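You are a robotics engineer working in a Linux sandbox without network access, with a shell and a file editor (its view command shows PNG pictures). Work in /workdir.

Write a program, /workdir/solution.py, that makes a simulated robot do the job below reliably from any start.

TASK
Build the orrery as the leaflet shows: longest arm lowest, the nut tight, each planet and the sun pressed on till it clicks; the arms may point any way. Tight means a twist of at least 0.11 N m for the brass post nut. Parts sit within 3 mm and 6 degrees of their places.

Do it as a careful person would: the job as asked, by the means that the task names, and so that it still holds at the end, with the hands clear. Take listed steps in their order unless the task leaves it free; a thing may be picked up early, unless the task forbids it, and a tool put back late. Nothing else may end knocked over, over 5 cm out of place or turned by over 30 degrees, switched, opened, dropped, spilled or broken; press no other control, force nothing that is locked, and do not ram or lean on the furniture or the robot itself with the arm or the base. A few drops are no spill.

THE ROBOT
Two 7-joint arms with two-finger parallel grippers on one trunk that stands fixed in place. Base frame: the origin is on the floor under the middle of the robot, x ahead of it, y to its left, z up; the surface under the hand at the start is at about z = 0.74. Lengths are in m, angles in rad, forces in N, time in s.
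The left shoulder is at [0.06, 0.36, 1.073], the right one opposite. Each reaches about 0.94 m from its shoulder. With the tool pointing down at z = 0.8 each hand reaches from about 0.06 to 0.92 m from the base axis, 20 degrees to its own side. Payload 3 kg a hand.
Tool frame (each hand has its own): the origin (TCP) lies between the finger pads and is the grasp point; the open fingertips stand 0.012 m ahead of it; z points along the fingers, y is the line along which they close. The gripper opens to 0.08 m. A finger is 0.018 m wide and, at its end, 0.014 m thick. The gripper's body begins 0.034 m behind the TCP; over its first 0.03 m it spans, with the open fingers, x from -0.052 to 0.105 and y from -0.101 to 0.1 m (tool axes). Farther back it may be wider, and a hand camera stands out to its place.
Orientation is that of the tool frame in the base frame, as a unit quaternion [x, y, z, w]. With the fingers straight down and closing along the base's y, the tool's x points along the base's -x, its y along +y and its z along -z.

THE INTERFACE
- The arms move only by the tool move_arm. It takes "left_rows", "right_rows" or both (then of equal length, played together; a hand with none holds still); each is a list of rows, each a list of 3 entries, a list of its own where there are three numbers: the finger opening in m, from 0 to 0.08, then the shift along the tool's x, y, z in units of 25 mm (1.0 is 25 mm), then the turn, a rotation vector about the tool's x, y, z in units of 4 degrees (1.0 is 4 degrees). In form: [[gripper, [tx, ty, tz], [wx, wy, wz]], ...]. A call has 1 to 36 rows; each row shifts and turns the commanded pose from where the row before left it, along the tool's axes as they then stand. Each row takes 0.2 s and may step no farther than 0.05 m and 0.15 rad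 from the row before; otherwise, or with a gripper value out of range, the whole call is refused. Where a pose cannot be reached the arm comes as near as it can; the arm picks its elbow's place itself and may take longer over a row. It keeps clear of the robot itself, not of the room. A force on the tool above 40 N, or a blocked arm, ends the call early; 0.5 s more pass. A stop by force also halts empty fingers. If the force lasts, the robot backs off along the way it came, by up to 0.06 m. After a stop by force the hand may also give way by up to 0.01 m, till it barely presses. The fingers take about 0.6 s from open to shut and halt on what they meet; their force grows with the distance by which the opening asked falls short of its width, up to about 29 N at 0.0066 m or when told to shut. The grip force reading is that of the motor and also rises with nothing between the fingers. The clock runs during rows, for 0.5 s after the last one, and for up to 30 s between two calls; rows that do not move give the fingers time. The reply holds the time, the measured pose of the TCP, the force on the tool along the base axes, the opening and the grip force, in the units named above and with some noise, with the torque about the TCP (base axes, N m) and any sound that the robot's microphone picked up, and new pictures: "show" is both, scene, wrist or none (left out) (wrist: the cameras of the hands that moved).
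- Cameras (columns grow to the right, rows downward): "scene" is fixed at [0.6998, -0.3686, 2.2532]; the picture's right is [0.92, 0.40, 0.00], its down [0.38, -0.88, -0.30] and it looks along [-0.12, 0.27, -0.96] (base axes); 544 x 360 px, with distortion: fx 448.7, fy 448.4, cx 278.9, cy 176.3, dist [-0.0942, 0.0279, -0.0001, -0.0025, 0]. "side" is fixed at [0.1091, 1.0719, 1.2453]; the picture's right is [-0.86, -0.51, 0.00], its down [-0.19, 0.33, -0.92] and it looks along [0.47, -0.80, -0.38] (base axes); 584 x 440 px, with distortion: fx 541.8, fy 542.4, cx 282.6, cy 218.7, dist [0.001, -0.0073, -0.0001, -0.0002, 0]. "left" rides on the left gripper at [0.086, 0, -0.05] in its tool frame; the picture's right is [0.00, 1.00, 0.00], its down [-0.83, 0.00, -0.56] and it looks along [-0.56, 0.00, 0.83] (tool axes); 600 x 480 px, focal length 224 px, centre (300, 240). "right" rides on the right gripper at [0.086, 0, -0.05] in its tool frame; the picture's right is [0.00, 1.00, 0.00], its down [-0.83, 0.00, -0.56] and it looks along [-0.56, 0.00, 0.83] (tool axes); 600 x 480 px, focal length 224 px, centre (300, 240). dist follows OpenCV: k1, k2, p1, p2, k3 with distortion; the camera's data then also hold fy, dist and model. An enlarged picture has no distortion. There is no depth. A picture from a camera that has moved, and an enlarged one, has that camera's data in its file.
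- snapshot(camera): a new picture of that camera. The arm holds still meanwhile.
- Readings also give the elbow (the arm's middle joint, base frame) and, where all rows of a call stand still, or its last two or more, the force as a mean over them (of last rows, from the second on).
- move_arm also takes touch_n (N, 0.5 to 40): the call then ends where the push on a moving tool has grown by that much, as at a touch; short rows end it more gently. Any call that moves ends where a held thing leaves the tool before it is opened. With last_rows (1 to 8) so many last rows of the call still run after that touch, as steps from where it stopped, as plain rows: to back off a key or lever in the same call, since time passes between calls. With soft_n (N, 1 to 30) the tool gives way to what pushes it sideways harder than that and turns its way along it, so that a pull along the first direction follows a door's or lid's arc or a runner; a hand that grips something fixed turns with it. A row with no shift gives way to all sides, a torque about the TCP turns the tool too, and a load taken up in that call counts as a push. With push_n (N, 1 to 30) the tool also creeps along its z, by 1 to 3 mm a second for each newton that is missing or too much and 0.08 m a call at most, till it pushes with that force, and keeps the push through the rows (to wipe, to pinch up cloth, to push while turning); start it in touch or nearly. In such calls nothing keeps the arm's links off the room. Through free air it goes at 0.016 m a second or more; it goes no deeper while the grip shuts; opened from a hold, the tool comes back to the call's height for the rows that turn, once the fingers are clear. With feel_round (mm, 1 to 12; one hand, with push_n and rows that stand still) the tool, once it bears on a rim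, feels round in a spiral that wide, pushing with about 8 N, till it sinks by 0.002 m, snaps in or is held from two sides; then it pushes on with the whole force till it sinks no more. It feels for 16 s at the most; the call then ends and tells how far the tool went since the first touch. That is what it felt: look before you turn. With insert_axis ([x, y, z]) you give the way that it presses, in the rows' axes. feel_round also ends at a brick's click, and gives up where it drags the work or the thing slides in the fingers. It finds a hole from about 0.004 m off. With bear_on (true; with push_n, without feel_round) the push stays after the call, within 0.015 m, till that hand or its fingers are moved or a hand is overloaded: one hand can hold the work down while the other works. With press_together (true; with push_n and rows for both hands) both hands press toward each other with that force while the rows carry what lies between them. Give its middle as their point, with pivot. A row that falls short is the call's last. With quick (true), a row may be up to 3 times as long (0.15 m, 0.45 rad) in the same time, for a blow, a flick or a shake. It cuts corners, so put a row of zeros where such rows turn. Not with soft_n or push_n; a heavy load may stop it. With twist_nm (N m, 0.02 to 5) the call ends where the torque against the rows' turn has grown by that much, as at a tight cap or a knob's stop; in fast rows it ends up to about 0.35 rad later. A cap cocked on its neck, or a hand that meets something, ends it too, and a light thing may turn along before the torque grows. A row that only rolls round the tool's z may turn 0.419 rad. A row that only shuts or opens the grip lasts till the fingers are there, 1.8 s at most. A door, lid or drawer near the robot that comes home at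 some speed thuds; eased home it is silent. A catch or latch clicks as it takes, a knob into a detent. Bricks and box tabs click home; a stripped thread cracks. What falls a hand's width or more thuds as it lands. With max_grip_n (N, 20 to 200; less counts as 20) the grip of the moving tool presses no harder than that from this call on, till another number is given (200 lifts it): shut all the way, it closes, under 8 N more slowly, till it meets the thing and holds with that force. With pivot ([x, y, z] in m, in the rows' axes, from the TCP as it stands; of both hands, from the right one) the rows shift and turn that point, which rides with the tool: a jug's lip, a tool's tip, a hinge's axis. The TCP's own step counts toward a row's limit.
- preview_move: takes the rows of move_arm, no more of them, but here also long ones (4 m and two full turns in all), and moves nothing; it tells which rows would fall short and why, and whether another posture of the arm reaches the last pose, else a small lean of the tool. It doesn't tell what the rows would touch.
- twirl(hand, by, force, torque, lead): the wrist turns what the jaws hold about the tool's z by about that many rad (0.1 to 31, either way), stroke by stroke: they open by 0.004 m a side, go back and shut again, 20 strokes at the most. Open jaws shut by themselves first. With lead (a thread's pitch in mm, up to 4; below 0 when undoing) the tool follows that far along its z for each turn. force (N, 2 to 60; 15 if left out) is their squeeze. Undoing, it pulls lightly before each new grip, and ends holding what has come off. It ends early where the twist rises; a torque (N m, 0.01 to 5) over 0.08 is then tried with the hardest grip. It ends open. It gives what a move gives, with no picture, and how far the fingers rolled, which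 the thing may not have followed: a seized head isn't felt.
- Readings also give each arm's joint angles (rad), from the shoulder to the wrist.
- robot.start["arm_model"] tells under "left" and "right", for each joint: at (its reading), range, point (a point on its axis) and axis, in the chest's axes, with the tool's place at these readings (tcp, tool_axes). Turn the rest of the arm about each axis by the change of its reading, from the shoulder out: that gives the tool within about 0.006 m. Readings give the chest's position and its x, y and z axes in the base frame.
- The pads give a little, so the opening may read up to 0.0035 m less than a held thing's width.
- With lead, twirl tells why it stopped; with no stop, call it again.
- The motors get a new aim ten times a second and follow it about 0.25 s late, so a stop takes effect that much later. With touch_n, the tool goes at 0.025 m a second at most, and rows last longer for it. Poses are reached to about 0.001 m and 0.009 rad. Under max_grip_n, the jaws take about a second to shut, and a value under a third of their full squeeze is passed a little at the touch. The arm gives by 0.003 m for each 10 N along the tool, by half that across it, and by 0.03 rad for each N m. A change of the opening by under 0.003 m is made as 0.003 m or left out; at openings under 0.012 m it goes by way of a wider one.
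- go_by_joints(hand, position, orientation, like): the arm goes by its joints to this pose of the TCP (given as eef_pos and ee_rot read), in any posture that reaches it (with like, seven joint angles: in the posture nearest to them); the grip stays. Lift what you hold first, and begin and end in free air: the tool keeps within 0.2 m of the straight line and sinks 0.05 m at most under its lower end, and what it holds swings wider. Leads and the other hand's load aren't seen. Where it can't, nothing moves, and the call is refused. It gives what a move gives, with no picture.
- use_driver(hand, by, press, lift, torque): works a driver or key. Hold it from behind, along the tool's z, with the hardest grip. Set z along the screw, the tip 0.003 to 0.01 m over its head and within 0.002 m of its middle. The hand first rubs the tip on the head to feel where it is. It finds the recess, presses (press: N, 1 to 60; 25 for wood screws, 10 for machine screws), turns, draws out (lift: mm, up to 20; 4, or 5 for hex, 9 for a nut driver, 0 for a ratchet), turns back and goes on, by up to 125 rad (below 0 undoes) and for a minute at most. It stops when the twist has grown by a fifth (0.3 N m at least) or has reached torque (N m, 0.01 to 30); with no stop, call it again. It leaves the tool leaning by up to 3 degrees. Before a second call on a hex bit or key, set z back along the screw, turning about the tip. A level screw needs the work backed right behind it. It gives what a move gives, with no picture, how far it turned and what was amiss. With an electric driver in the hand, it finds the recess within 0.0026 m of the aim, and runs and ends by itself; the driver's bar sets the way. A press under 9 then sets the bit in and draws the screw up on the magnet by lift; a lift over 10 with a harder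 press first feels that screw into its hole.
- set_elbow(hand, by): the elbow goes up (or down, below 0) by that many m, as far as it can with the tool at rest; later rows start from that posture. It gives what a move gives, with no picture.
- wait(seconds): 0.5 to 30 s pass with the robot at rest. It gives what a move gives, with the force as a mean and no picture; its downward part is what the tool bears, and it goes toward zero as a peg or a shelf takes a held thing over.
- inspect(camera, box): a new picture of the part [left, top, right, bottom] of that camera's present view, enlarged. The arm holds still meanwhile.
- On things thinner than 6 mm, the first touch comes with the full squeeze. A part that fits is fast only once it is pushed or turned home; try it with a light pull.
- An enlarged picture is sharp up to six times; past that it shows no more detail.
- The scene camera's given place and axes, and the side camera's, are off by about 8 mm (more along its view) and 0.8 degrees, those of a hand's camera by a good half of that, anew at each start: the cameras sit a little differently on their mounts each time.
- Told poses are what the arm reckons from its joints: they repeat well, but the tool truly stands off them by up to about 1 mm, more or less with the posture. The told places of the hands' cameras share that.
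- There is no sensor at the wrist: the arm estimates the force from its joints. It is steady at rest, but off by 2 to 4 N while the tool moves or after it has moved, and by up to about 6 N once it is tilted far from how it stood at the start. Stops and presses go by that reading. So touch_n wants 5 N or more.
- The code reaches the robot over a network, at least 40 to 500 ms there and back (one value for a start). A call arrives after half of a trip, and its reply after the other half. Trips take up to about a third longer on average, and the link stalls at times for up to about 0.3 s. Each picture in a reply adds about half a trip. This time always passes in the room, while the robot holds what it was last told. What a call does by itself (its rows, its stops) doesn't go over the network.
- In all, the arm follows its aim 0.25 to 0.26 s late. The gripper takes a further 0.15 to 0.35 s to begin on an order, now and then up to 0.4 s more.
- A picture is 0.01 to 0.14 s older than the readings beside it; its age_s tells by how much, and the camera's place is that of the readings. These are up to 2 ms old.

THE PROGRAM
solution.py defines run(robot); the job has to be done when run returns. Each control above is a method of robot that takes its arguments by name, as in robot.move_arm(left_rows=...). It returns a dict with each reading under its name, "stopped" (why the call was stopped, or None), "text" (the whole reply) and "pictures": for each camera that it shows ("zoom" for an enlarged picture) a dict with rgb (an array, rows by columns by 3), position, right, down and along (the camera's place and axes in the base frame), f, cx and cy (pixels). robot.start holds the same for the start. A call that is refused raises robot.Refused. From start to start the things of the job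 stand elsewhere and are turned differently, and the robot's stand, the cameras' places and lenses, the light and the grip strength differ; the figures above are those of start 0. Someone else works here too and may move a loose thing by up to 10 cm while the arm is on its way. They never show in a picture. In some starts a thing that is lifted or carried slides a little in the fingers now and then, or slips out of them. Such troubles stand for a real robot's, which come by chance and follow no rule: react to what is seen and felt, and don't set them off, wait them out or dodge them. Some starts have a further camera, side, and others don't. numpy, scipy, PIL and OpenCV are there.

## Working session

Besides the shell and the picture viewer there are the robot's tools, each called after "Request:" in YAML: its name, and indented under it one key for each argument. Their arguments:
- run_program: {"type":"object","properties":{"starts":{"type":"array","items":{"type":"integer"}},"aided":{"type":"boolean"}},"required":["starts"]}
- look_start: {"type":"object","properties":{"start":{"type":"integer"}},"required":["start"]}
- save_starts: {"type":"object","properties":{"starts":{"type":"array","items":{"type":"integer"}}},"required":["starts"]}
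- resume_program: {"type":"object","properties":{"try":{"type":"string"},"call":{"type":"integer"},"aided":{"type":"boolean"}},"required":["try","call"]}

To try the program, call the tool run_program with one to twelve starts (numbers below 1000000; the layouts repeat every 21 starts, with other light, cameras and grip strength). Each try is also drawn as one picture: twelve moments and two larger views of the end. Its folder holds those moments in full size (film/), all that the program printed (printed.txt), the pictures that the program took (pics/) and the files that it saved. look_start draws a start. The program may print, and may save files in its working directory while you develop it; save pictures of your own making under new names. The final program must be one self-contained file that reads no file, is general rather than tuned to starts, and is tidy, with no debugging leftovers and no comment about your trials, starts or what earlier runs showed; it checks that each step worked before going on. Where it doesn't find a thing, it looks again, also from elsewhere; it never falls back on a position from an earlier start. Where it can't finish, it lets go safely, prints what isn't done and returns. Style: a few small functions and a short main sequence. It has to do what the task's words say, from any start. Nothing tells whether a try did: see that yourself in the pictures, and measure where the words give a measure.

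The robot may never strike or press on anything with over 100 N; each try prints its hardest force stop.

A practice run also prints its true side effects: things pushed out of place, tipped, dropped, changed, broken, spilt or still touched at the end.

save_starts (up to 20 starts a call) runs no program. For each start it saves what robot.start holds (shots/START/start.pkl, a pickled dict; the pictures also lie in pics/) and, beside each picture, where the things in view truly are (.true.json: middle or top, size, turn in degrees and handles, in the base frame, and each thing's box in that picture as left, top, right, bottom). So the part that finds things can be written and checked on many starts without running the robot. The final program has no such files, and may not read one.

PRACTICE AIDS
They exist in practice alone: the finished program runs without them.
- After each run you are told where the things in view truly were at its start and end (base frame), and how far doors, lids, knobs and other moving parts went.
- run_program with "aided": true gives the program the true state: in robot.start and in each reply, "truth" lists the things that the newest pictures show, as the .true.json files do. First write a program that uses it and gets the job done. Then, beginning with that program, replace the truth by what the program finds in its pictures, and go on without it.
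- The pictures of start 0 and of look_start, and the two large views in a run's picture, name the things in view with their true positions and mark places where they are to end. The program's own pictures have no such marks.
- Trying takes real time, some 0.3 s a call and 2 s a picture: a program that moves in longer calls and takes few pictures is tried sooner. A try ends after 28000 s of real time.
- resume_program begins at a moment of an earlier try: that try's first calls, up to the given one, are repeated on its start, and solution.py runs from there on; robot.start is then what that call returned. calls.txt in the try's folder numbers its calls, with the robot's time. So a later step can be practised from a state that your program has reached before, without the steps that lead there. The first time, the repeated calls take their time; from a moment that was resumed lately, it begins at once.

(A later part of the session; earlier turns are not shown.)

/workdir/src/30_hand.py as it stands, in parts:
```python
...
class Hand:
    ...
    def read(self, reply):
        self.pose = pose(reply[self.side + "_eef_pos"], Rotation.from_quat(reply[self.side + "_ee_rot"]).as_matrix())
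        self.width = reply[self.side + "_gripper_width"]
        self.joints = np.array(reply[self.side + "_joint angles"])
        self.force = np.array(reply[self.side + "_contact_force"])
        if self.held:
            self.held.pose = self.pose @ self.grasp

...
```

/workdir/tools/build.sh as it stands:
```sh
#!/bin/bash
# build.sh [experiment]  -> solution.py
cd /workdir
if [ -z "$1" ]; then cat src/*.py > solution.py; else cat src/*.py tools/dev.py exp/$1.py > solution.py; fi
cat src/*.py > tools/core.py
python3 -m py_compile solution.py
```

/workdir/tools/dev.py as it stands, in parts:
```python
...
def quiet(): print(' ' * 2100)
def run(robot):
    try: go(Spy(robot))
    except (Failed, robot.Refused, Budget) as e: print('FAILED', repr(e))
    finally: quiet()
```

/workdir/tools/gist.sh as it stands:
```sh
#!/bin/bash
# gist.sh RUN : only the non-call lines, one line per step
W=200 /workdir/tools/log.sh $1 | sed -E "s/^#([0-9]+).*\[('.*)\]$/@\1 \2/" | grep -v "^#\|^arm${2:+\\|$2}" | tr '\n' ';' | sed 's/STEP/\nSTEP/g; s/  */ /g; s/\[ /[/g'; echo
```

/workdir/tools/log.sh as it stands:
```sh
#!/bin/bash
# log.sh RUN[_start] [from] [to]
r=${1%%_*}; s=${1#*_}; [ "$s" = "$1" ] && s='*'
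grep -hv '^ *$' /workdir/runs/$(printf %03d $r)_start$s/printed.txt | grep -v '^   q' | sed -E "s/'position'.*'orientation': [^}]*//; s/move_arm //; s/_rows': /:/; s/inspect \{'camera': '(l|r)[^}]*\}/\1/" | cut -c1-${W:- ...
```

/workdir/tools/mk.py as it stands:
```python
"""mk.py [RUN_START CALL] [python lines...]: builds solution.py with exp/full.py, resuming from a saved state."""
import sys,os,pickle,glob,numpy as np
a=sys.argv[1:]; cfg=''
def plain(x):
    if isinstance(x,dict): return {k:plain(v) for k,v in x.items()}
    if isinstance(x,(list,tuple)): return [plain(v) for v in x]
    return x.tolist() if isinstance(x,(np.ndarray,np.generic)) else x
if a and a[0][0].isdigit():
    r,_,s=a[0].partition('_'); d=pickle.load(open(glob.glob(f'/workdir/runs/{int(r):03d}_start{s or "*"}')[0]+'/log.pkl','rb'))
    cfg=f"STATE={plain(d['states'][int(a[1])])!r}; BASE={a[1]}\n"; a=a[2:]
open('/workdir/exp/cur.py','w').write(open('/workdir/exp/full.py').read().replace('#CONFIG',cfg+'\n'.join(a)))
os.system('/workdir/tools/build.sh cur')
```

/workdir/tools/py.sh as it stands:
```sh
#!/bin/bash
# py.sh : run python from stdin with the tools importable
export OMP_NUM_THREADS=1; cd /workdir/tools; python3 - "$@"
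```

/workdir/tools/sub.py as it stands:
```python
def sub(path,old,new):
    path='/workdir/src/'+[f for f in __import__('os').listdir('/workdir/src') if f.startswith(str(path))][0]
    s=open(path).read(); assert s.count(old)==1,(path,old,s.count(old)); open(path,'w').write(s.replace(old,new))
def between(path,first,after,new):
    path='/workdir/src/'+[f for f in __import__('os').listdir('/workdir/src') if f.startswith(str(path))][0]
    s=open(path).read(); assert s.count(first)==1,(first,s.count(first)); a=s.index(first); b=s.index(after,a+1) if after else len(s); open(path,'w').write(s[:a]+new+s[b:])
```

```bash
cd /workdir && tools/gist.sh 52
```

```text
STEP jupiter at call 925;close jupiter 0.75;base 0.84;peg 6.4 7.1 [-1.6 -2. -1.2];watch 0.79 [0.7 0.1 2. ];miss [1.15 1.46 22.16] 6.3;watch 0.71 [0.8 0.2 2.1];miss [0.55 -0.28 2.58] 0.5;watch 0.68 [1. 0.1 1.9];miss [-0.26 -0.14 1.89] 0.3;watch 0.59 [0.9 0.1 1.9];miss [-0.87 -0.02 2.34] 0.5;watch 0.47 [0.8 0.1 2. ];miss [0.29 -0.05 1.97] 0.3;@972 'heard: snap';dial 0.79 [0.6019 0.1157 0.7598];seated mark 0.92 0.77;seated [0.9 1.6 0.2] 3.0;
STEP ring at call 984;close ring 0.84;base 0.8;regrasp 0.66 0.67 0.6 180.0;watch 0.85 [-2. -0.2 0.1];miss [0.74 1.17 23.01] 1.8;watch 0.84 [-2. -0.3 0.1];miss [0.36 -0.5 2.05] 1.2;watch 0.85 [-1.9 -0.2 -0.1];miss [-0.62 0.46 1.59] 0.5;watch 0.85 [-2.2 -0.3 0.1];miss [0.23 -0.1 2.86] 0.4;dial 0.73 [0.6021 0.1154 0.7589];seated mark 0.82 0.97;seated [-0. -0.1 0.2] 1.1;DONE at call 1023;
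```

View /workdir/runs/052_start1/film.png

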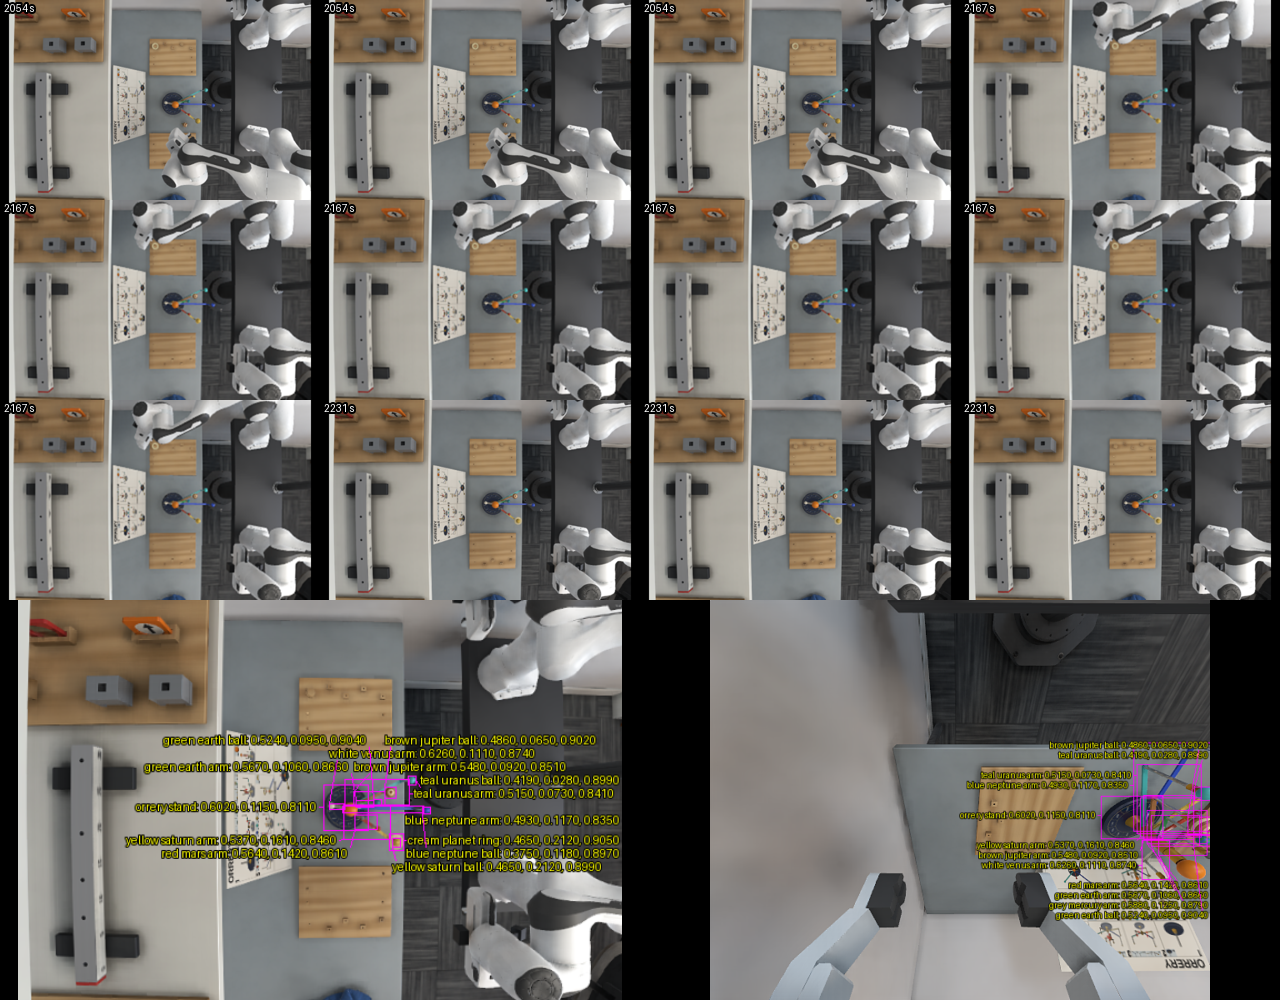

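```bash
cd /workdir && python3 tools/mk.py
```

```text
(no output)
```

Request:
run_program:
  starts: [0,2,3,4]
  aided: true

```text
start 0: the program crashed; ended at 52 s after 32 calls; force stops 0; side effects: none; picture: runs/053_start0/film.png
truly, at the start (base frame, m): orrery stand middle [0.478, 0.077, 0.811], turned -23.0 degrees; blue neptune arm middle [0.48, 0.342, 0.808], turned 0.0 degrees; teal uranus arm middle [0.468, -0.102, 0.802], turned 0.0 degrees; yellow saturn arm middle [0.71, 0.603, 0.787], turned -2.0 degrees; brown jupiter arm middle [0.575, -0.152, 0.789], turned 180.0 degrees; red mars arm middle [0.357, 0.478, 0.787], turned -40.0 degrees; green earth arm middle [0.324, -0.009, 0.772], turned 99.0 degrees; white venus arm middle [0.522, 0.252, 0.767], turned -135.0 degrees; grey mercury arm middle [0.534, -0.315, 0.771], turned -87.0 degrees; cream planet ring middle [0.623, -0.272, 0.76], turned -90.0 degrees; blue neptune ball middle [0.706, -0.306, 0.748], turned -32.0 degrees; teal uranus ball middle [0.429, 0.276, 0.749], turned -105.0 degrees; yellow saturn ball middle [0.334, -0.271, 0.758], turned 147.0 degrees; brown jupiter ball middle [0.718, 0.487, 0.753], turned -49.0 degrees; red mars ball middle [0.536, -0.401, 0.746], turned -143.0 degrees; green earth ball middle [0.395, 0.402, 0.756], turned 90.0 degrees
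truly, at the end (base frame, m): orrery stand middle [0.478, 0.077, 0.811], turned -23.0 degrees; blue neptune arm middle [0.48, 0.342, 0.808], turned 0.0 degrees; teal uranus arm middle [0.468, -0.102, 0.802], turned 0.0 degrees; yellow saturn arm middle [0.71, 0.603, 0.787], turned -2.0 degrees; brown jupiter arm middle [0.575, -0.152, 0.789], turned 180.0 degrees; red mars arm middle [0.357, 0.478, 0.787], turned -40.0 degrees; green earth arm middle [0.324, -0.009, 0.772], turned 99.0 degrees; white venus arm middle [0.522, 0.252, 0.767], turned -135.0 degrees; grey mercury arm middle [0.534, -0.315, 0.771], turned -87.0 degrees; cream planet ring middle [0.623, -0.272, 0.76], turned -90.0 degrees; blue neptune ball middle [0.706, -0.306, 0.748], turned -32.0 degrees; teal uranus ball middle [0.429, 0.276, 0.749], turned -105.0 degrees; yellow saturn ball middle [0.334, -0.271, 0.758], turned 147.0 degrees; brown jupiter ball middle [0.718, 0.487, 0.753], turned -49.0 degrees; red mars ball middle [0.536, -0.401, 0.746], turned -143.0 degrees; green earth ball middle [0.395, 0.402, 0.756], turned 90.0 degrees
                                                                                                                                                                                                                                                                                                                                                                                                                                                                                                                                                                                                                                                                                                                                                                                                                                                                                                                                                                                                                                                                                                                                                                                                                                                                                                                   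                                                                                                                                                                                                                                                                                                                                                                                                                                 
Traceback (most recent call last):
  File "solution.py", line 1847, in run
    try: go(Spy(robot))
         ~~^^^^^^^^^^^^
  File "solution.py", line 1867, in go
    else: take_stock(w); print('STOCK missing',[n for n,p in w.parts.items() if p.pose is None])
          ~~~~~~~~~~^^^
  File "solution.py", line 1214, in take_stock
    calibrate(hand, world.stand)
    ~~~~~~~~~^^^^^^^^^^^^^^^^^^^
  File "solution.py", line 806, in calibrate
    seen += [(view, centre)] * (match > 0.6)
            ~~~~~~~~~~~~~~~~~^~~~~~~~~~~~~~~
TypeError: can't multiply sequence by non-int of type 'numpy.bool'

start 2: the program crashed; ended at 50 s after 32 calls; force stops 0; side effects: none; picture: runs/053_start2/film.png
truly, at the start (base frame, m): orrery stand middle [0.561, 0.159, 0.811], turned 59.0 degrees; blue neptune arm middle [0.58, 0.342, 0.808], turned 0.0 degrees; teal uranus arm middle [0.559, -0.074, 0.802], turned 0.0 degrees; yellow saturn arm middle [0.815, 0.366, 0.793], turned -1.0 degrees; brown jupiter arm middle [0.73, -0.162, 0.789], turned 14.0 degrees; red mars arm middle [0.512, 0.647, 0.778], turned 128.0 degrees; green earth arm middle [0.53, -0.384, 0.772], turned -101.0 degrees; white venus arm middle [0.642, 0.598, 0.771], turned 115.0 degrees; grey mercury arm middle [0.623, -0.288, 0.771], turned 76.0 degrees; cream planet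 ring middle [0.713, -0.245, 0.76], turned -90.0 degrees; blue neptune ball middle [0.407, -0.216, 0.748], turned 177.0 degrees; teal uranus ball middle [0.477, 0.384, 0.758], turned -147.0 degrees; yellow saturn ball middle [0.472, 0.018, 0.758], turned -51.0 degrees; brown jupiter ball middle [0.721, 0.295, 0.753], turned 176.0 degrees; red mars ball middle [0.463, -0.274, 0.755], turned -121.0 degrees; green earth ball middle [0.804, 0.558, 0.747], turned -105.0 degrees
truly, at the end (base frame, m): orrery stand middle [0.561, 0.159, 0.811], turned 59.0 degrees; blue neptune arm middle [0.58, 0.342, 0.808], turned 0.0 degrees; teal uranus arm middle [0.559, -0.074, 0.802], turned 0.0 degrees; yellow saturn arm middle [0.815, 0.366, 0.793], turned -1.0 degrees; brown jupiter arm middle [0.73, -0.162, 0.789], turned 14.0 degrees; red mars arm middle [0.512, 0.647, 0.778], turned 128.0 degrees; green earth arm middle [0.53, -0.384, 0.772], turned -101.0 degrees; white venus arm middle [0.642, 0.598, 0.771], turned 115.0 degrees; grey mercury arm middle [0.623, -0.288, 0.771], turned 76.0 degrees; cream planet ring middle [0.713, -0.245, 0.76], turned -90.0 degrees; blue neptune ball middle [0.407, -0.216, 0.748], turned 177.0 degrees; teal uranus ball middle [0.477, 0.384, 0.758], turned -147.0 degrees; yellow saturn ball middle [0.472, 0.018, 0.758], turned -51.0 degrees; brown jupiter ball middle [0.721, 0.295, 0.753], turned 176.0 degrees; red mars ball middle [0.463, -0.274, 0.755], turned -121.0 degrees; green earth ball middle [0.804, 0.558, 0.747], turned -105.0 degrees
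                                                                                                                                                                                                                                                                                                                                                                                                                                                                                                                                                                                                                                                                                                                                                                                                                                                                                                                                                                                                                                                                                                                                                                                                                                                                                                                                                                                                                                                                                                                                                                                                                                                                                                                                                    
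Traceback (most recent call last):
  File "solution.py", line 1847, in run
    try: go(Spy(robot))
         ~~^^^^^^^^^^^^
  File "solution.py", line 1867, in go
    else: take_stock(w); print('STOCK missing',[n for n,p in w.parts.items() if p.pose is None])
          ~~~~~~~~~~^^^
  File "solution.py", line 1214, in take_stock
    calibrate(hand, world.stand)
    ~~~~~~~~~^^^^^^^^^^^^^^^^^^^
  File "solution.py", line 806, in calibrate
    seen += [(view, centre)] * (match > 0.6)
            ~~~~~~~~~~~~~~~~~^~~~~~~~~~~~~~~
TypeError: can't multiply sequence by non-int of type 'numpy.bool'

start 3: the program crashed; ended at 63 s after 33 calls; force stops 0; side effects: none; picture: runs/053_start3/film.png
truly, at the start (base frame, m): orrery stand middle [0.555, 0.048, 0.811], turned -176.0 degrees; blue neptune arm middle [0.53, 0.292, 0.808], turned 0.0 degrees; teal uranus arm middle [0.518, -0.152, 0.802], turned 0.0 degrees; yellow saturn arm middle [0.595, 0.198, 0.787], turned 162.0 degrees; brown jupiter arm middle [0.467, -0.44, 0.78], turned 175.0 degrees; red mars arm middle [0.365, 0.512, 0.778], turned 93.0 degrees; green earth arm middle [0.458, -0.252, 0.781], turned 0.0 degrees; white venus arm middle [0.685, 0.548, 0.772], turned 108.0 degrees; grey mercury arm middle [0.836, -0.307, 0.762], turned 70.0 degrees; cream planet ring middle [0.673, -0.322, 0.76], turned -90.0 degrees; blue neptune ball middle [0.675, -0.236, 0.757], turned -55.0 degrees; teal uranus ball middle [0.417, 0.184, 0.749], turned -148.0 degrees; yellow saturn ball middle [0.678, -0.071, 0.758], turned -127.0 degrees; brown jupiter ball middle [0.583, 0.453, 0.762], turned 66.0 degrees; red mars ball middle [0.449, -0.203, 0.755], turned 7.0 degrees; green earth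 ball middle [0.377, 0.308, 0.747], turned 14.0 degrees
truly, at the end (base frame, m): orrery stand middle [0.555, 0.048, 0.811], turned -176.0 degrees; blue neptune arm middle [0.53, 0.292, 0.808], turned 0.0 degrees; teal uranus arm middle [0.518, -0.152, 0.802], turned 0.0 degrees; yellow saturn arm middle [0.595, 0.198, 0.787], turned 162.0 degrees; brown jupiter arm middle [0.467, -0.44, 0.78], turned 175.0 degrees; red mars arm middle [0.365, 0.512, 0.778], turned 93.0 degrees; green earth arm middle [0.458, -0.252, 0.781], turned 0.0 degrees; white venus arm middle [0.685, 0.548, 0.772], turned 108.0 degrees; grey mercury arm middle [0.836, -0.307, 0.762], turned 70.0 degrees; cream planet ring middle [0.673, -0.322, 0.76], turned -90.0 degrees; blue neptune ball middle [0.675, -0.236, 0.757], turned -55.0 degrees; teal uranus ball middle [0.417, 0.184, 0.749], turned -148.0 degrees; yellow saturn ball middle [0.678, -0.071, 0.758], turned -127.0 degrees; brown jupiter ball middle [0.583, 0.453, 0.762], turned 66.0 degrees; red mars ball middle [0.449, -0.203, 0.755], turned 7.0 degrees; green earth ball middle [0.377, 0.308, 0.747], turned 14.0 degrees
                                                                                                                                                                                                                                                                                                                                                                                                                                                                                                                                                                                                                                                                                                                                                                                                                                                                                                                                                                                                                                                                                                                                                                                                                                                                 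                                                                                                                                                                                                                                                                                                                                                                                                                                                                                   
Traceback (most recent call last):
  File "solution.py", line 1847, in run
    try: go(Spy(robot))
         ~~^^^^^^^^^^^^
  File "solution.py", line 1867, in go
    else: take_stock(w); print('STOCK missing',[n for n,p in w.parts.items() if p.pose is None])
          ~~~~~~~~~~^^^
  File "solution.py", line 1214, in take_stock
    calibrate(hand, world.stand)
    ~~~~~~~~~^^^^^^^^^^^^^^^^^^^
  File "solution.py", line 806, in calibrate
    seen += [(view, centre)] * (match > 0.6)
            ~~~~~~~~~~~~~~~~~^~~~~~~~~~~~~~~
TypeError: can't multiply sequence by non-int of type 'numpy.bool'

start 4: the program crashed; ended at 54 s after 32 calls; force stops 0; side effects: none; picture: runs/053_start4/film.png
truly, at the start (base frame, m): orrery stand middle [0.608, 0.002, 0.811], turned -127.0 degrees; blue neptune arm middle [0.62, 0.248, 0.808], turned 0.0 degrees; teal uranus arm middle [0.592, -0.212, 0.802], turned 5.0 degrees; yellow saturn arm middle [0.68, 0.555, 0.787], turned -179.0 degrees; brown jupiter arm middle [0.702, -0.253, 0.789], turned -175.0 degrees; red mars arm middle [0.557, 0.347, 0.787], turned 0.0 degrees; green earth arm middle [0.557, -0.301, 0.781], turned 109.0 degrees; white venus arm middle [0.708, 0.15, 0.767], turned -164.0 degrees; grey mercury arm middle [0.726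, -0.52, 0.762], turned 7.0 degrees; cream planet ring middle [0.76, -0.369, 0.76], turned -85.0 degrees; blue neptune ball middle [0.844, -0.456, 0.748], turned -55.0 degrees; teal uranus ball middle [0.525, 0.524, 0.748], turned 7.0 degrees; yellow saturn ball middle [0.75, -0.082, 0.758], turned -105.0 degrees; brown jupiter ball middle [0.461, 0.146, 0.753], turned 108.0 degrees; red mars ball middle [0.613, -0.14, 0.746], turned -10.0 degrees; green earth ball middle [0.589, 0.451, 0.756], turned 151.0 degrees
truly, at the end (base frame, m): orrery stand middle [0.608, 0.002, 0.811], turned -127.0 degrees; blue neptune arm middle [0.62, 0.248, 0.808], turned 0.0 degrees; teal uranus arm middle [0.592, -0.212, 0.802], turned 5.0 degrees; yellow saturn arm middle [0.68, 0.555, 0.787], turned -179.0 degrees; brown jupiter arm middle [0.702, -0.253, 0.789], turned -175.0 degrees; red mars arm middle [0.557, 0.347, 0.787], turned 0.0 degrees; green earth arm middle [0.557, -0.301, 0.781], turned 109.0 degrees; white venus arm middle [0.708, 0.15, 0.767], turned -164.0 degrees; grey mercury arm middle [0.726, -0.52, 0.762], turned 7.0 degrees; cream planet ring middle [0.76, -0.369, 0.76], turned -85.0 degrees; blue neptune ball middle [0.844, -0.456, 0.748], turned -55.0 degrees; teal uranus ball middle [0.525, 0.524, 0.748], turned 7.0 degrees; yellow saturn ball middle [0.75, -0.082, 0.758], turned -105.0 degrees; brown jupiter ball middle [0.461, 0.146, 0.753], turned 108.0 degrees; red mars ball middle [0.613, -0.14, 0.746], turned -10.0 degrees; green earth ball middle [0.589, 0.451, 0.756], turned 151.0 degrees
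                                                                                                                                                                                                                                                                                                                                                                                                                                                                                                                                                                                                                                                                                                                                                                                                                                                                                                                                                                                                                                                                                                                                                                                                                                                                                                                                                                                                                                                                                                                                                                                                                                                                                                                                                    
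Traceback (most recent call last):
  File "solution.py", line 1847, in run
    try: go(Spy(robot))
         ~~^^^^^^^^^^^^
  File "solution.py", line 1867, in go
    else: take_stock(w); print('STOCK missing',[n for n,p in w.parts.items() if p.pose is None])
          ~~~~~~~~~~^^^
  File "solution.py", line 1214, in take_stock
    calibrate(hand, world.stand)
    ~~~~~~~~~^^^^^^^^^^^^^^^^^^^
  File "solution.py", line 806, in calibrate
    seen += [(view, centre)] * (match > 0.6)
            ~~~~~~~~~~~~~~~~~^~~~~~~~~~~~~~~
TypeError: can't multiply sequence by non-int of type 'numpy.bool'
```

```bash
cd /workdir && tools/py.sh <<'E'
from sub import *
sub(40,'''            seen += [(view, centre)] * (match > 0.6)
''','''            if match > 0.6:
                seen.append((view, centre))
''')
E
python3 - <<'E'
s=open('/workdir/tools/dev.py').read()
s=s.replace("""    finally: quiet()""","""    except Exception:
        import traceback; print('CRASH', traceback.format_exc()[-900:])
    finally: quiet()""")
open('/workdir/tools/dev.py','w').write(s)
E
grep -n "\] \* (" src/*.py | cut -c1-170; python3 tools/mk.py; cat tools/fake.py | head -60
```

```text
src/15_things.py:157:        tip, flange = collar - PIN_LENGTH, [drum(-0.0043, -0.001, 0.016)] * (name == "saturn")
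src/30_hand.py:259:        eyes = point - distances[:, None] * (spin(yaws) @ spin(elevations, [0, 1, 0]))[..., 0]
src/45_finding.py:181:    points = centre - ways[:, None] * (radius + np.append(np.linspace(0.001, PEG_LENGTH - 0.001, 8), PEG_LENGTH + 0.0015))[:, None]
src/50_world.py:30:        return [t for t in self.things() + [post] * (self.stand not in shown)
"""A stand-in robot that only moves (no physics, no pictures), for trying the planner offline."""
import sys,pickle,time,json; sys.path.insert(0,'/workdir/tools')
from core import *
np.set_printoptions(precision=3,suppress=True,linewidth=170)
class Fake:
    class Refused(Exception): pass
    def __init__(s,n,verbose=False):
        s.start=pickle.load(open(f'/workdir/shots/{n}/start.pkl','rb')); s.state={k:v for k,v in s.start.items() if k!='pictures'}; s.verbose=verbose; s.n=0
        s.link={k:Linkage(s.start,k) for k in ('left','right')}
    def go_by_joints(s,hand,position,orientation,like):
        s.n+=1; s.state.update({hand+'_eef_pos':position,hand+'_ee_rot':orientation,hand+'_joint angles':like,'stopped':None,'text':''})
        R=Rotation.from_quat(orientation).as_matrix()
        if s.verbose: print('  ',hand,np.array(position),f"y{heading(np.cross(R[:, 1], UP)):.0f} p{np.degrees(np.arctan2(-R[2, 0], -R[2, 2])):.0f}",np.round(like,1))
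        return dict(s.state)
```

Request:
run_program:
  starts: [0,2,3,4]
  aided: true

```text
start 0: the program ran to its end; ended at 76 s after 46 calls; force stops 0; side effects: none; picture: runs/054_start0/film.png
truly, at the start (base frame, m): orrery stand middle [0.478, 0.077, 0.811], turned -23.0 degrees; blue neptune arm middle [0.48, 0.342, 0.808], turned 0.0 degrees; teal uranus arm middle [0.468, -0.102, 0.802], turned 0.0 degrees; yellow saturn arm middle [0.71, 0.603, 0.787], turned -2.0 degrees; brown jupiter arm middle [0.575, -0.152, 0.789], turned 180.0 degrees; red mars arm middle [0.357, 0.478, 0.787], turned -40.0 degrees; green earth arm middle [0.324, -0.009, 0.772], turned 99.0 degrees; white venus arm middle [0.522, 0.252, 0.767], turned -135.0 degrees; grey mercury arm middle [0.534, -0.315, 0.771], turned -87.0 degrees; cream planet ring middle [0.623, -0.272, 0.76], turned -90.0 degrees; blue neptune ball middle [0.706, -0.306, 0.748], turned -32.0 degrees; teal uranus ball middle [0.429, 0.276, 0.749], turned -105.0 degrees; yellow saturn ball middle [0.334, -0.271, 0.758], turned 147.0 degrees; brown jupiter ball middle [0.718, 0.487, 0.753], turned -49.0 degrees; red mars ball middle [0.536, -0.401, 0.746], turned -143.0 degrees; green earth ball middle [0.395, 0.402, 0.756], turned 90.0 degrees
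truly, at the end (base frame, m): orrery stand middle [0.478, 0.077, 0.811], turned -23.0 degrees; blue neptune arm middle [0.48, 0.342, 0.808], turned 0.0 degrees; teal uranus arm middle [0.468, -0.102, 0.802], turned 0.0 degrees; yellow saturn arm middle [0.71, 0.603, 0.787], turned -2.0 degrees; brown jupiter arm middle [0.575, -0.152, 0.789], turned 180.0 degrees; red mars arm middle [0.357, 0.478, 0.787], turned -40.0 degrees; green earth arm middle [0.324, -0.009, 0.772], turned 99.0 degrees; white venus arm middle [0.522, 0.252, 0.767], turned -135.0 degrees; grey mercury arm middle [0.534, -0.315, 0.771], turned -87.0 degrees; cream planet ring middle [0.623, -0.272, 0.76], turned -90.0 degrees; blue neptune ball middle [0.706, -0.306, 0.748], turned -32.0 degrees; teal uranus ball middle [0.429, 0.276, 0.749], turned -105.0 degrees; yellow saturn ball middle [0.334, -0.271, 0.758], turned 147.0 degrees; brown jupiter ball middle [0.718, 0.487, 0.753], turned -49.0 degrees; red mars ball middle [0.536, -0.401, 0.746], turned -143.0 degrees; green earth ball middle [0.395, 0.402, 0.756], turned 90.0 degrees
[0.4558, 0.07, 0.9797] y-165 p-10 F [-1, 0, -1] w 0.0801  
#40 pic19 left  
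#41 t=67 L go_b  [0.5027, 0.0641, 0.9804] y-30 p-10 F [0, 0, 1] w 0.0801  
#42 pic20 left  
#43 t=70 L go_b  [0.4803, 0.1286, 0.9757] y-90 p10 F [1, 0, -1] w 0.0801  
#44 pic21 left  
#45 t=75 L go_b  [0.4355, 0.051, 0.9754] y30 p10 F [1, 1, -1] w 0.0801  
#46 pic22 left  
FAILED Failed("the stand's dial is not in view")

start 2: the program ran to its end; ended at 1584 s after 836 calls; force stops 0; side effects: none; picture: runs/054_start2/film.png
truly, at the start (base frame, m): orrery stand middle [0.561, 0.159, 0.811], turned 59.0 degrees; blue neptune arm middle [0.58, 0.342, 0.808], turned 0.0 degrees; teal uranus arm middle [0.559, -0.074, 0.802], turned 0.0 degrees; yellow saturn arm middle [0.815, 0.366, 0.793], turned -1.0 degrees; brown jupiter arm middle [0.73, -0.162, 0.789], turned 14.0 degrees; red mars arm middle [0.512, 0.647, 0.778], turned 128.0 degrees; green earth arm middle [0.53, -0.384, 0.772], turned -101.0 degrees; white venus arm middle [0.642, 0.598, 0.771], turned 115.0 degrees; grey mercury arm middle [0.623, -0.288, 0.771], turned 76.0 degrees; cream planet ring middle [0.713, -0.245, 0.76], turned -90.0 degrees; blue neptune ball middle [0.407, -0.216, 0.748], turned 177.0 degrees; teal uranus ball middle [0.477, 0.384, 0.758], turned -147.0 degrees; yellow saturn ball middle [0.472, 0.018, 0.758], turned -51.0 degrees; brown jupiter ball middle [0.721, 0.295, 0.753], turned 176.0 degrees; red mars ball middle [0.463, -0.274, 0.755], turned -121.0 degrees; green earth ball middle [0.804, 0.558, 0.747], turned -105.0 degrees
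truly, at the end (base frame, m): orrery stand middle [0.558, 0.161, 0.811], turned 62.0 degrees; blue neptune arm middle [0.451, 0.181, 0.835], turned 169.0 degrees; teal uranus arm middle [0.474, 0.113, 0.841], turned -150.0 degrees; yellow saturn arm middle [0.488, 0.197, 0.847], turned 152.0 degrees; brown jupiter arm middle [0.505, 0.136, 0.851], turned -155.0 degrees; red mars arm middle [0.516, 0.179, 0.861], turned 156.0 degrees; green earth arm middle [0.542, 0.128, 0.866], turned -115.0 degrees; white venus arm middle [0.582, 0.166, 0.874], turned 13.0 degrees; grey mercury arm middle [0.542, 0.165, 0.879], turned 165.0 degrees; cream planet ring middle [0.713, -0.245, 0.76], turned -90.0 degrees; blue neptune ball middle [0.407, -0.216, 0.748], turned 177.0 degrees; teal uranus ball middle [0.477, 0.384, 0.758], turned -150.0 degrees; yellow saturn ball middle [0.472, 0.018, 0.758], turned -51.0 degrees; brown jupiter ball middle [0.721, 0.295, 0.753], turned 176.0 degrees; red mars ball middle [0.467, 0.2, 0.904], turned -48.0 degrees; green earth ball middle [0.522, 0.089, 0.905], turned -171.0 degrees
right  
#831 t=1571 L go_b  [0.4768, 0.1188, 0.9482] y15 p20 F [-2, 4, 0] w 0.0283 cpu3 
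#832 pic302 left  
#833 t=1572 L go_b  [0.4772, 0.1184, 0.9885] y15 p20 F [-1, 2, -2] w 0.0283  
#834 t=1578 L go_b  [0.5765, 0.1294, 0.9808] y165 p24 F [-1, 2, -1] w 0.0283  
#835 pic303 left  
close earth 0.32
#836 t=1584 L go_b  [0.6334, 0.0859, 0.9332] y150 p30 F [-2, 3, 0] w 0.0283 cpu3 
FAILED Budget()

start 3: the program ran to its end; ended at 2148 s after 1083 calls; force stops 0; side effects: none; picture: runs/054_start3/film.png
truly, at the start (base frame, m): orrery stand middle [0.555, 0.048, 0.811], turned -176.0 degrees; blue neptune arm middle [0.53, 0.292, 0.808], turned 0.0 degrees; teal uranus arm middle [0.518, -0.152, 0.802], turned 0.0 degrees; yellow saturn arm middle [0.595, 0.198, 0.787], turned 162.0 degrees; brown jupiter arm middle [0.467, -0.44, 0.78], turned 175.0 degrees; red mars arm middle [0.365, 0.512, 0.778], turned 93.0 degrees; green earth arm middle [0.458, -0.252, 0.781], turned 0.0 degrees; white venus arm middle [0.685, 0.548, 0.772], turned 108.0 degrees; grey mercury arm middle [0.836, -0.307, 0.762], turned 70.0 degrees; cream planet ring middle [0.673, -0.322, 0.76], turned -90.0 degrees; blue neptune ball middle [0.675, -0.236, 0.757], turned -55.0 degrees; teal uranus ball middle [0.417, 0.184, 0.749], turned -148.0 degrees; yellow saturn ball middle [0.678, -0.071, 0.758], turned -127.0 degrees; brown jupiter ball middle [0.583, 0.453, 0.762], turned 66.0 degrees; red mars ball middle [0.449, -0.203, 0.755], turned 7.0 degrees; green earth ball middle [0.377, 0.308, 0.747], turned 14.0 degrees
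truly, at the end (base frame, m): orrery stand middle [0.555, 0.048, 0.811], turned -176.0 degrees; blue neptune arm middle [0.445, 0.048, 0.835], turned 180.0 degrees; teal uranus arm middle [0.473, -0.006, 0.84], turned -146.0 degrees; yellow saturn arm middle [0.481, 0.077, 0.846], turned 158.0 degrees; brown jupiter arm middle [0.504, 0.017, 0.851], turned -148.0 degrees; red mars arm middle [0.516, 0.073, 0.862], turned 145.0 degrees; green earth arm middle [0.523, 0.03, 0.866], turned -150.0 degrees; white venus arm middle [0.579, 0.049, 0.874], turned 2.0 degrees; grey mercury arm middle [0.539, 0.054, 0.879], turned 157.0 degrees; cream planet ring middle [0.673, -0.323, 0.76], turned -90.0 degrees; blue neptune ball middle [0.327, 0.048, 0.897], turned 85.0 degrees; teal uranus ball middle [0.385, -0.064, 0.897], turned 47.0 degrees; yellow saturn ball middle [0.678, -0.071, 0.758], turned -127.0 degrees; brown jupiter ball middle [0.583, 0.453, 0.762], turned 66.0 degrees; red mars ball middle [0.471, 0.103, 0.904], turned -79.0 degrees; green earth ball middle [0.484, 0.009, 0.904], turned 55.0 degrees
g again: no camera gets a view of [0.554 0.049 0.84 ].
Trying again: no camera gets a view of [0.554 0.049 0.84 ].
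Trying again: no camera gets a view of [0.554 0.049 0.84 ].
Trying again: no camera gets a view of [0.554 0.049 0.84 ].
Trying again: no camera gets a view of [0.554 0.049 0.84 ].
Trying again: no camera gets a view of [0.554 0.049 0.84 ].
FAILED Failed('the uranus would not go on')

start 4: the program ran to its end; ended at 1038 s after 564 calls; force stops 0; side effects: orrery finial on the floor; picture: runs/054_start4/film.png
truly, at the start (base frame, m): orrery stand middle [0.608, 0.002, 0.811], turned -127.0 degrees; blue neptune arm middle [0.62, 0.248, 0.808], turned 0.0 degrees; teal uranus arm middle [0.592, -0.212, 0.802], turned 5.0 degrees; yellow saturn arm middle [0.68, 0.555, 0.787], turned -179.0 degrees; brown jupiter arm middle [0.702, -0.253, 0.789], turned -175.0 degrees; red mars arm middle [0.557, 0.347, 0.787], turned 0.0 degrees; green earth arm middle [0.557, -0.301, 0.781], turned 109.0 degrees; white venus arm middle [0.708, 0.15, 0.767], turned -164.0 degrees; grey mercury arm middle [0.726, -0.52, 0.762], turned 7.0 degrees; cream planet ring middle [0.76, -0.369, 0.76], turned -85.0 degrees; blue neptune ball middle [0.844, -0.456, 0.748], turned -55.0 degrees; teal uranus ball middle [0.525, 0.524, 0.748], turned 7.0 degrees; yellow saturn ball middle [0.75, -0.082, 0.758], turned -105.0 degrees; brown jupiter ball middle [0.461, 0.146, 0.753], turned 108.0 degrees; red mars ball middle [0.613, -0.14, 0.746], turned -10.0 degrees; green earth ball middle [0.589, 0.451, 0.756], turned 151.0 degrees
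truly, at the end (base frame, m): orrery stand middle [0.608, 0.002, 0.811], turned -127.0 degrees; blue neptune arm middle [0.498, -0.003, 0.835], turned -178.0 degrees; teal uranus arm middle [0.523, -0.047, 0.841], turned -150.0 degrees; yellow saturn arm middle [0.539, 0.041, 0.847], turned 149.0 degrees; brown jupiter arm middle [0.556, -0.026, 0.851], turned -152.0 degrees; red mars arm middle [0.566, 0.021, 0.862], turned 153.0 degrees; green earth arm middle [0.577, -0.017, 0.866], turned -148.0 degrees; white venus arm middle [0.632, -0.002, 0.874], turned -8.0 degrees; grey mercury arm middle [0.593, 0.009, 0.879], turned 152.0 degrees; cream planet ring middle [0.76, -0.369, 0.76], turned -85.0 degrees; blue neptune ball middle [0.844, -0.456, 0.748], turned -55.0 degrees; teal uranus ball middle [0.525, 0.524, 0.748], turned 7.0 degrees; yellow saturn ball middle [0.75, -0.082, 0.758], turned -105.0 degrees; brown jupiter ball middle [0.461, 0.146, 0.753], turned 108.0 degrees; red mars ball middle [0.613, -0.14, 0.746], turned -10.0 degrees; green earth ball middle [0.589, 0.451, 0.756], turned 152.0 degrees
557 t=1031 L go_b  [0.7347, 0.2041, 1.0739] y30 p-20 F [1, -1, 2] w 0.0325  
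#558 pic230 left  
#559 t=1034 L go_b  [0.5638, 0.2048, 1.0729] y30 p-20 F [2, 0, 1] w 0.0325  
#560 pic231 left  
#561 t=1036 L go_b  [0.512, 0.0596, 1.079] y45 p-10 F [0, 1, 1] w 0.0325  
#562 pic232 left  
#563 t=1038 L go_b  [0.7256, 0.1008, 1.0734] y45 p-20 F [0, -1, 1] w 0.0325  
#564 pic233 left  
FAILED Budget()
```

```bash
cd /workdir; for s in 0 2; do echo "== $s"; tools/gist.sh 54_$s "base\|regrasp\|watch\|miss\|past\|seated mark" | cut -c1-1500; done
```

```text
== 0
dial 1.0 [0.4796 0.0761 0.7683];FAILED Failed("the stand's dial is not in view");
== 2
dial 1.0 [0.559 0.1577 0.7603];
STEP neptune arm at call 59;close neptune arm 0.85;dial 0.99 [0.5617 0.1601 0.7597];seated [0.2 1. 1. ] 2.2;
STEP uranus arm at call 102;close uranus arm 0.88;dial 0.97 [0.5606 0.1592 0.76 ];seated [-1. 1.1 0.8] 2.6;
STEP saturn arm at call 141;close saturn arm 0.74;dial 0.93 [0.5606 0.1594 0.7599];seated [-1.9 0.2 0.7] 2.6;
STEP jupiter arm at call 186;close jupiter arm 0.83;dial 0.94 [0.5605 0.1595 0.76 ];seated [-0.8 1.4 0.4] 2.3;
STEP mars arm at call 227;close mars arm 0.86;dial 0.94 [0.5605 0.1594 0.7598];seated [-2. -0.2 0.9] 2.5;
STEP earth arm at call 269;close earth arm 0.89;dial 0.91 [0.5606 0.1594 0.7599];seated [-1. 1. 0.8] 2.4;
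STEP venus arm at call 301;close venus arm 0.87;dial 0.96 [0.5616 0.1594 0.7598];seated [-0.5 0.3 2.3] 2.6;
STEP mercury arm at call 348;close mercury arm 0.84;dial 0.92 [0.561 0.1596 0.7601];seated [-1. -0. 1.5] 2.4;
STEP nut at call 384;close nut 0.87;Trying again: the right camera finds no clear view of [0.561 0.16 0.881].;dial 0.82 [0.5609 0.1594 0.7598];Trying again: the right camera finds no clear view of [0.561 0.16 0.881].;dial 0.88 [0.5612 0.1601 0.7595];Trying again: the right camera finds no clear view of [0.561 0.16 0.881].;dial 0.81 [0.5606 0.1591 0.7602];close nut 0.51;close nut 0.69;dial 0.78 [0.561 0.1593 0.7598];seated [1. -0.1 7.9] 0.0;@483 'fingers rolled: 18.675', 'strokes: 7';@484 'fingers rolled: 16.232', 'strokes: 6';dial 0.9 [0.5613 0.1603 0.7608];seated [1.5 -0.9 0.6] 0.2;
STEP sun at call 494;close sun 0.87;hole 0.09;hole 0.77;@546 'heard: snap';dial 0.82 [0.5608 0.1596 0.7603];seated [0.1 0.7 1. ] 0.0;
STEP mars at call 556;close mars 0.75;peg 6.1 0.7 [-1.3 2.1 -0.4];@602 'heard: snap';dial 0.8 [0.5615 0.1598 0.7601];seated [0.1 -0.1 0.2] 0.3;
STEP earth at call 616;close earth 0.71;peg 2.3 31.7 [0.8 -0.1 1.2];Trying again: the earth has turned too far in the fingers.;dial 0.8 [0.561 0.1598 0.7596];peg 9.5 29.6 [-3.2 2.6 -0.9];Trying again: the earth has turned too far in the fingers.;dial 0.76 [0.5612 0.1595 0.7597];peg 2.7 0.9 [0.6 0.5 0.4];@683 'heard: snap';dial 0.73 [0.5614 0.1594 0.7597];close earth 0.58;close earth 0.25;close earth 0.36;close earth 0.4;Trying again: the earth is nowhere to be seen.;close earth 0.32;FAILED Budget();
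```

```bash
cd /workdir && for s in 3 4; do echo "== $s"; tools/gist.sh 54_$s "base\|regrasp\|watch\|miss\|past\|seated mark\|dial" | cut -c1-900; done; cat tools/rp.py tools/log.sh tools/brief.sh
```

```text
== 3

STEP neptune arm at call 60;close neptune arm 0.84;seated [-1.2 0.1 0. ] 2.2;
STEP uranus arm at call 103;close uranus arm 0.89;seated [-0.8 1.3 -0.2] 2.6;
STEP saturn arm at call 134;close saturn arm 0.87;seated [-1.2 0.5 0.3] 2.7;
STEP jupiter arm at call 172;close jupiter arm 0.89;seated [-1. 1.5 -0.2] 2.5;
STEP mars arm at call 211;close mars arm 0.85;seated [-1.2 -0.7 0.2] 2.2;
STEP earth arm at call 253;close earth arm 0.86;seated [-0.6 0.7 0.7] 2.6;
STEP venus arm at call 284;close venus arm 0.91;seated [0.7 0.1 2.3] 2.6;
STEP mercury arm at call 322;close mercury arm 0.89;Trying again: the fingers did not get the mercury arm.;close mercury arm 0.23;close mercury arm 0.87;seated [-1.1 -0.1 0.9] 2.6;
STEP nut at call 414;close nut 0.66;seated [0.5 -0.5 8.7] 0.2;@456 'fingers rolled: 19.722', 'strokes: 7';@457 'fingers rolled: 15.708', 'strokes: 6';seated [0.8 -0.7 1.1] 0.2;
STEP sun at call 467;close sun 0.94;hole 0.1;hole 0.77;@514 'heard: snap';seated [0.2 0. 0.8] 0.0;
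STEP mars at call 524;close mars 0.71;peg 4.8 4.1 [-0.5 1.9 0.4];@574 'heard: snap';seated [-0.4 -0.3 0.5] 1.9;
STEP earth at call 588;close earth 0.75;close earth 0.7;peg 3.8 2.1 [-1.2 -0.9 2. ];@667 'heard: snap';seated [-0.3 0.1 0.8] 1.6;
STEP venus at call 679;close venus 0.8;peg 9.0 4.0 [-1.5 0.8 -0.4];@721 'heard: snap';seated [0.6 -0.8 0. ] 2.2;
STEP mercury at call 735;close mercury 0.7;close mercury 0.75;peg 2.0 2.6 [0.4 -0.1 0. ];peg 0.5 25.7 [0. 0. -0.4];Trying again: the mercury did not click.;peg 4.5 25.5 [0. 0. -0.4];Trying again: the mercury has turned too far in the fingers.;close mercury 0.73;close mercury 0.74;@861 'stopped (right hand): the held thing left the tool; the commanded pose is now the measured one';Trying again: the mercury has left the fingers.;close mercury 0.17;close mercury 0.78;close mercury 0.76;peg 2.3 3.6 [-0.1 1.3 0. ];@941 'heard: snap';seated [-0.4 0.6 -0.4] 2.5;
STEP neptune at call 955;close neptune 0.83;peg 4.4 2.5 [-0.6 1. -0.4];@1004 'heard: snap';seated [-0.1 -0.1 0.3] 1.5;
STEP uranus at call 1017;close uranus 0.81;peg 5.5 5.3 [-0.5 -1.3 -0. ];@1077 'heard: snap';Trying again: no camera gets a view of [0.554 0.049 0.84 ].;Trying again: no camera gets a view of [0.554 0.049 0.84 ].;Trying again: no camera gets a view of [0.554 0.049 0.84 ].;Trying again: no camera gets a view of [0.554 0.049 0.84 ].;Trying again: no camera gets a view of [0.554 0.049 0.84 ].;Trying again: no camera gets a view of [0.554 0.049 0.84 ].;Trying again: no camera gets a view of [0.554 0.049 0.84 ].;Trying again: no camera gets a view of [0.554 0.049 0.84 ].;Trying again: no camera gets a view of [0.554 0.049 0.84 ].;Trying again: no camera gets a view of [0.554 0.049 0.84 ].;Trying again: no camera gets a view of [0.554 0.049 0.84 ].;FAILED Failed('the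 uranus would not go on');
== 4

STEP neptune arm at call 59;close neptune arm 0.87;seated [-0.9 1.1 0.8] 2.5;
STEP uranus arm at call 91;close uranus arm 0.85;seated [-1.7 -0.8 -0.5] 2.3;
STEP saturn arm at call 127;close saturn arm 0.89;seated [-1.7 0.1 0.7] 2.6;
STEP jupiter arm at call 172;close jupiter arm 0.72;seated [-2.2 -0.2 1.1] 1.9;
STEP mars arm at call 204;close mars arm 0.81;seated [-0.9 -0.5 0.4] 2.5;
STEP earth arm at call 244;close earth arm 0.84;seated [-1.2 -0.5 0.5] 2.1;
STEP venus arm at call 280;close venus arm 0.89;seated [-1.1 0.2 1.8] 2.1;
STEP mercury arm at call 311;close mercury arm 0.85;seated [-0.6 -1.1 1. ] 2.4;
STEP nut at call 344;close nut 0.7;@371 'heard: thud';@372 'heard: thud, thud';close nut 0.37;close nut 0.21;close nut 0.22;close nut 0.22;close nut 0.17;close nut 0.19;close nut 0.2;Trying again: the nut is nowhere to be seen.;close nut 0.17;close nut 0.18;close nut 0.18;FAILED Budget();
"""replay: R=Replay('39_1'); w=R.world(pic); v=R.view(w,pic)"""
from sv import *
class Replay:
    def __init__(s,run):
        s.run=run; s.d=pickle.load(open(rundir(run)+'/log.pkl','rb')); s.files=[f for f in pics(run) if f.endswith('zoom.png')]; s.truth=s.d['truth']; s.files=s.files[-max(s.d['looks']):]
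    def world(s,k):
        w=World(Stub(s.d['start'])); e=s.d['looks'][k]; d=e['state']
        for n,(T,f) in d['parts'].items(): w.parts[n].pose=None if T is None else np.array(T); w.parts[n].fitted=f
        for p,T in zip(w.props,d['props']): p.pose=T
        w.corner=np.array(d['corner']); w.room=make_room(*w.corner[:2]); w.unseen=[]; w.truth=s.truth
        for h in w.hands: h.mount,h.cast=np.array(d['mount'][h.side]),np.array(d['cast'][h.side])
        for side,name,grasp in e['held']:
            h=getattr(w,side); h.held,h.grasp=w.parts[name],grasp
        s.pose(w,k); return w
    def pose(s,w,k):
        e=s.d['looks'][k]; h=getattr(w,e['side']); (h.joints,h.width),(h.other.joints,h.other.width)=e['own'],e['other']
        for g in w.hands: g.pose=g.aim=g.linkage.forward(g.joints[None])[2][0]
        return h
    def view(s,w,k):
        h=s.pose(w,k); v=View(picture(s.files[k-1]),h,s.d['looks'][k]['point']); h.pose=h.aim=v.tool; return v
def show(ims,cols,scale=1,labels=None): montage(ims,cols,'/workdir/view/a.png',scale,labels=labels)
#!/bin/bash
# log.sh RUN[_start] [from] [to]
r=${1%%_*}; s=${1#*_}; [ "$s" = "$1" ] && s='*'
grep -hv '^ *$' /workdir/runs/$(printf %03d $r)_start$s/printed.txt | grep -v '^   q' | sed -E "s/'position'.*'orientation': [^}]*//; s/move_arm //; s/_rows': /:/; s/inspect \{'camera': '(l|r)[^}]*\}/\1/" | cut -c1-${W:-220} | sed -n "${2:-1},${3:-\$}p"
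#!/bin/bash
# brief.sh RUN from to : compact log
W=260 /workdir/tools/log.sh $1 | grep -v "^arm\|pic" | sed -E "s/\{.touch_n.: ([0-9]+)\}/T\1/; s/ t=[0-9]+//; s/  +/ /g; s/, /,/g; s/\b0\.([0-9]{3})[0-9]/.\1/g; s/ go_b/ go/; s/ move / /" | cut -c1-170 | sed -n "${2:-1},${3:-\$}p"
```

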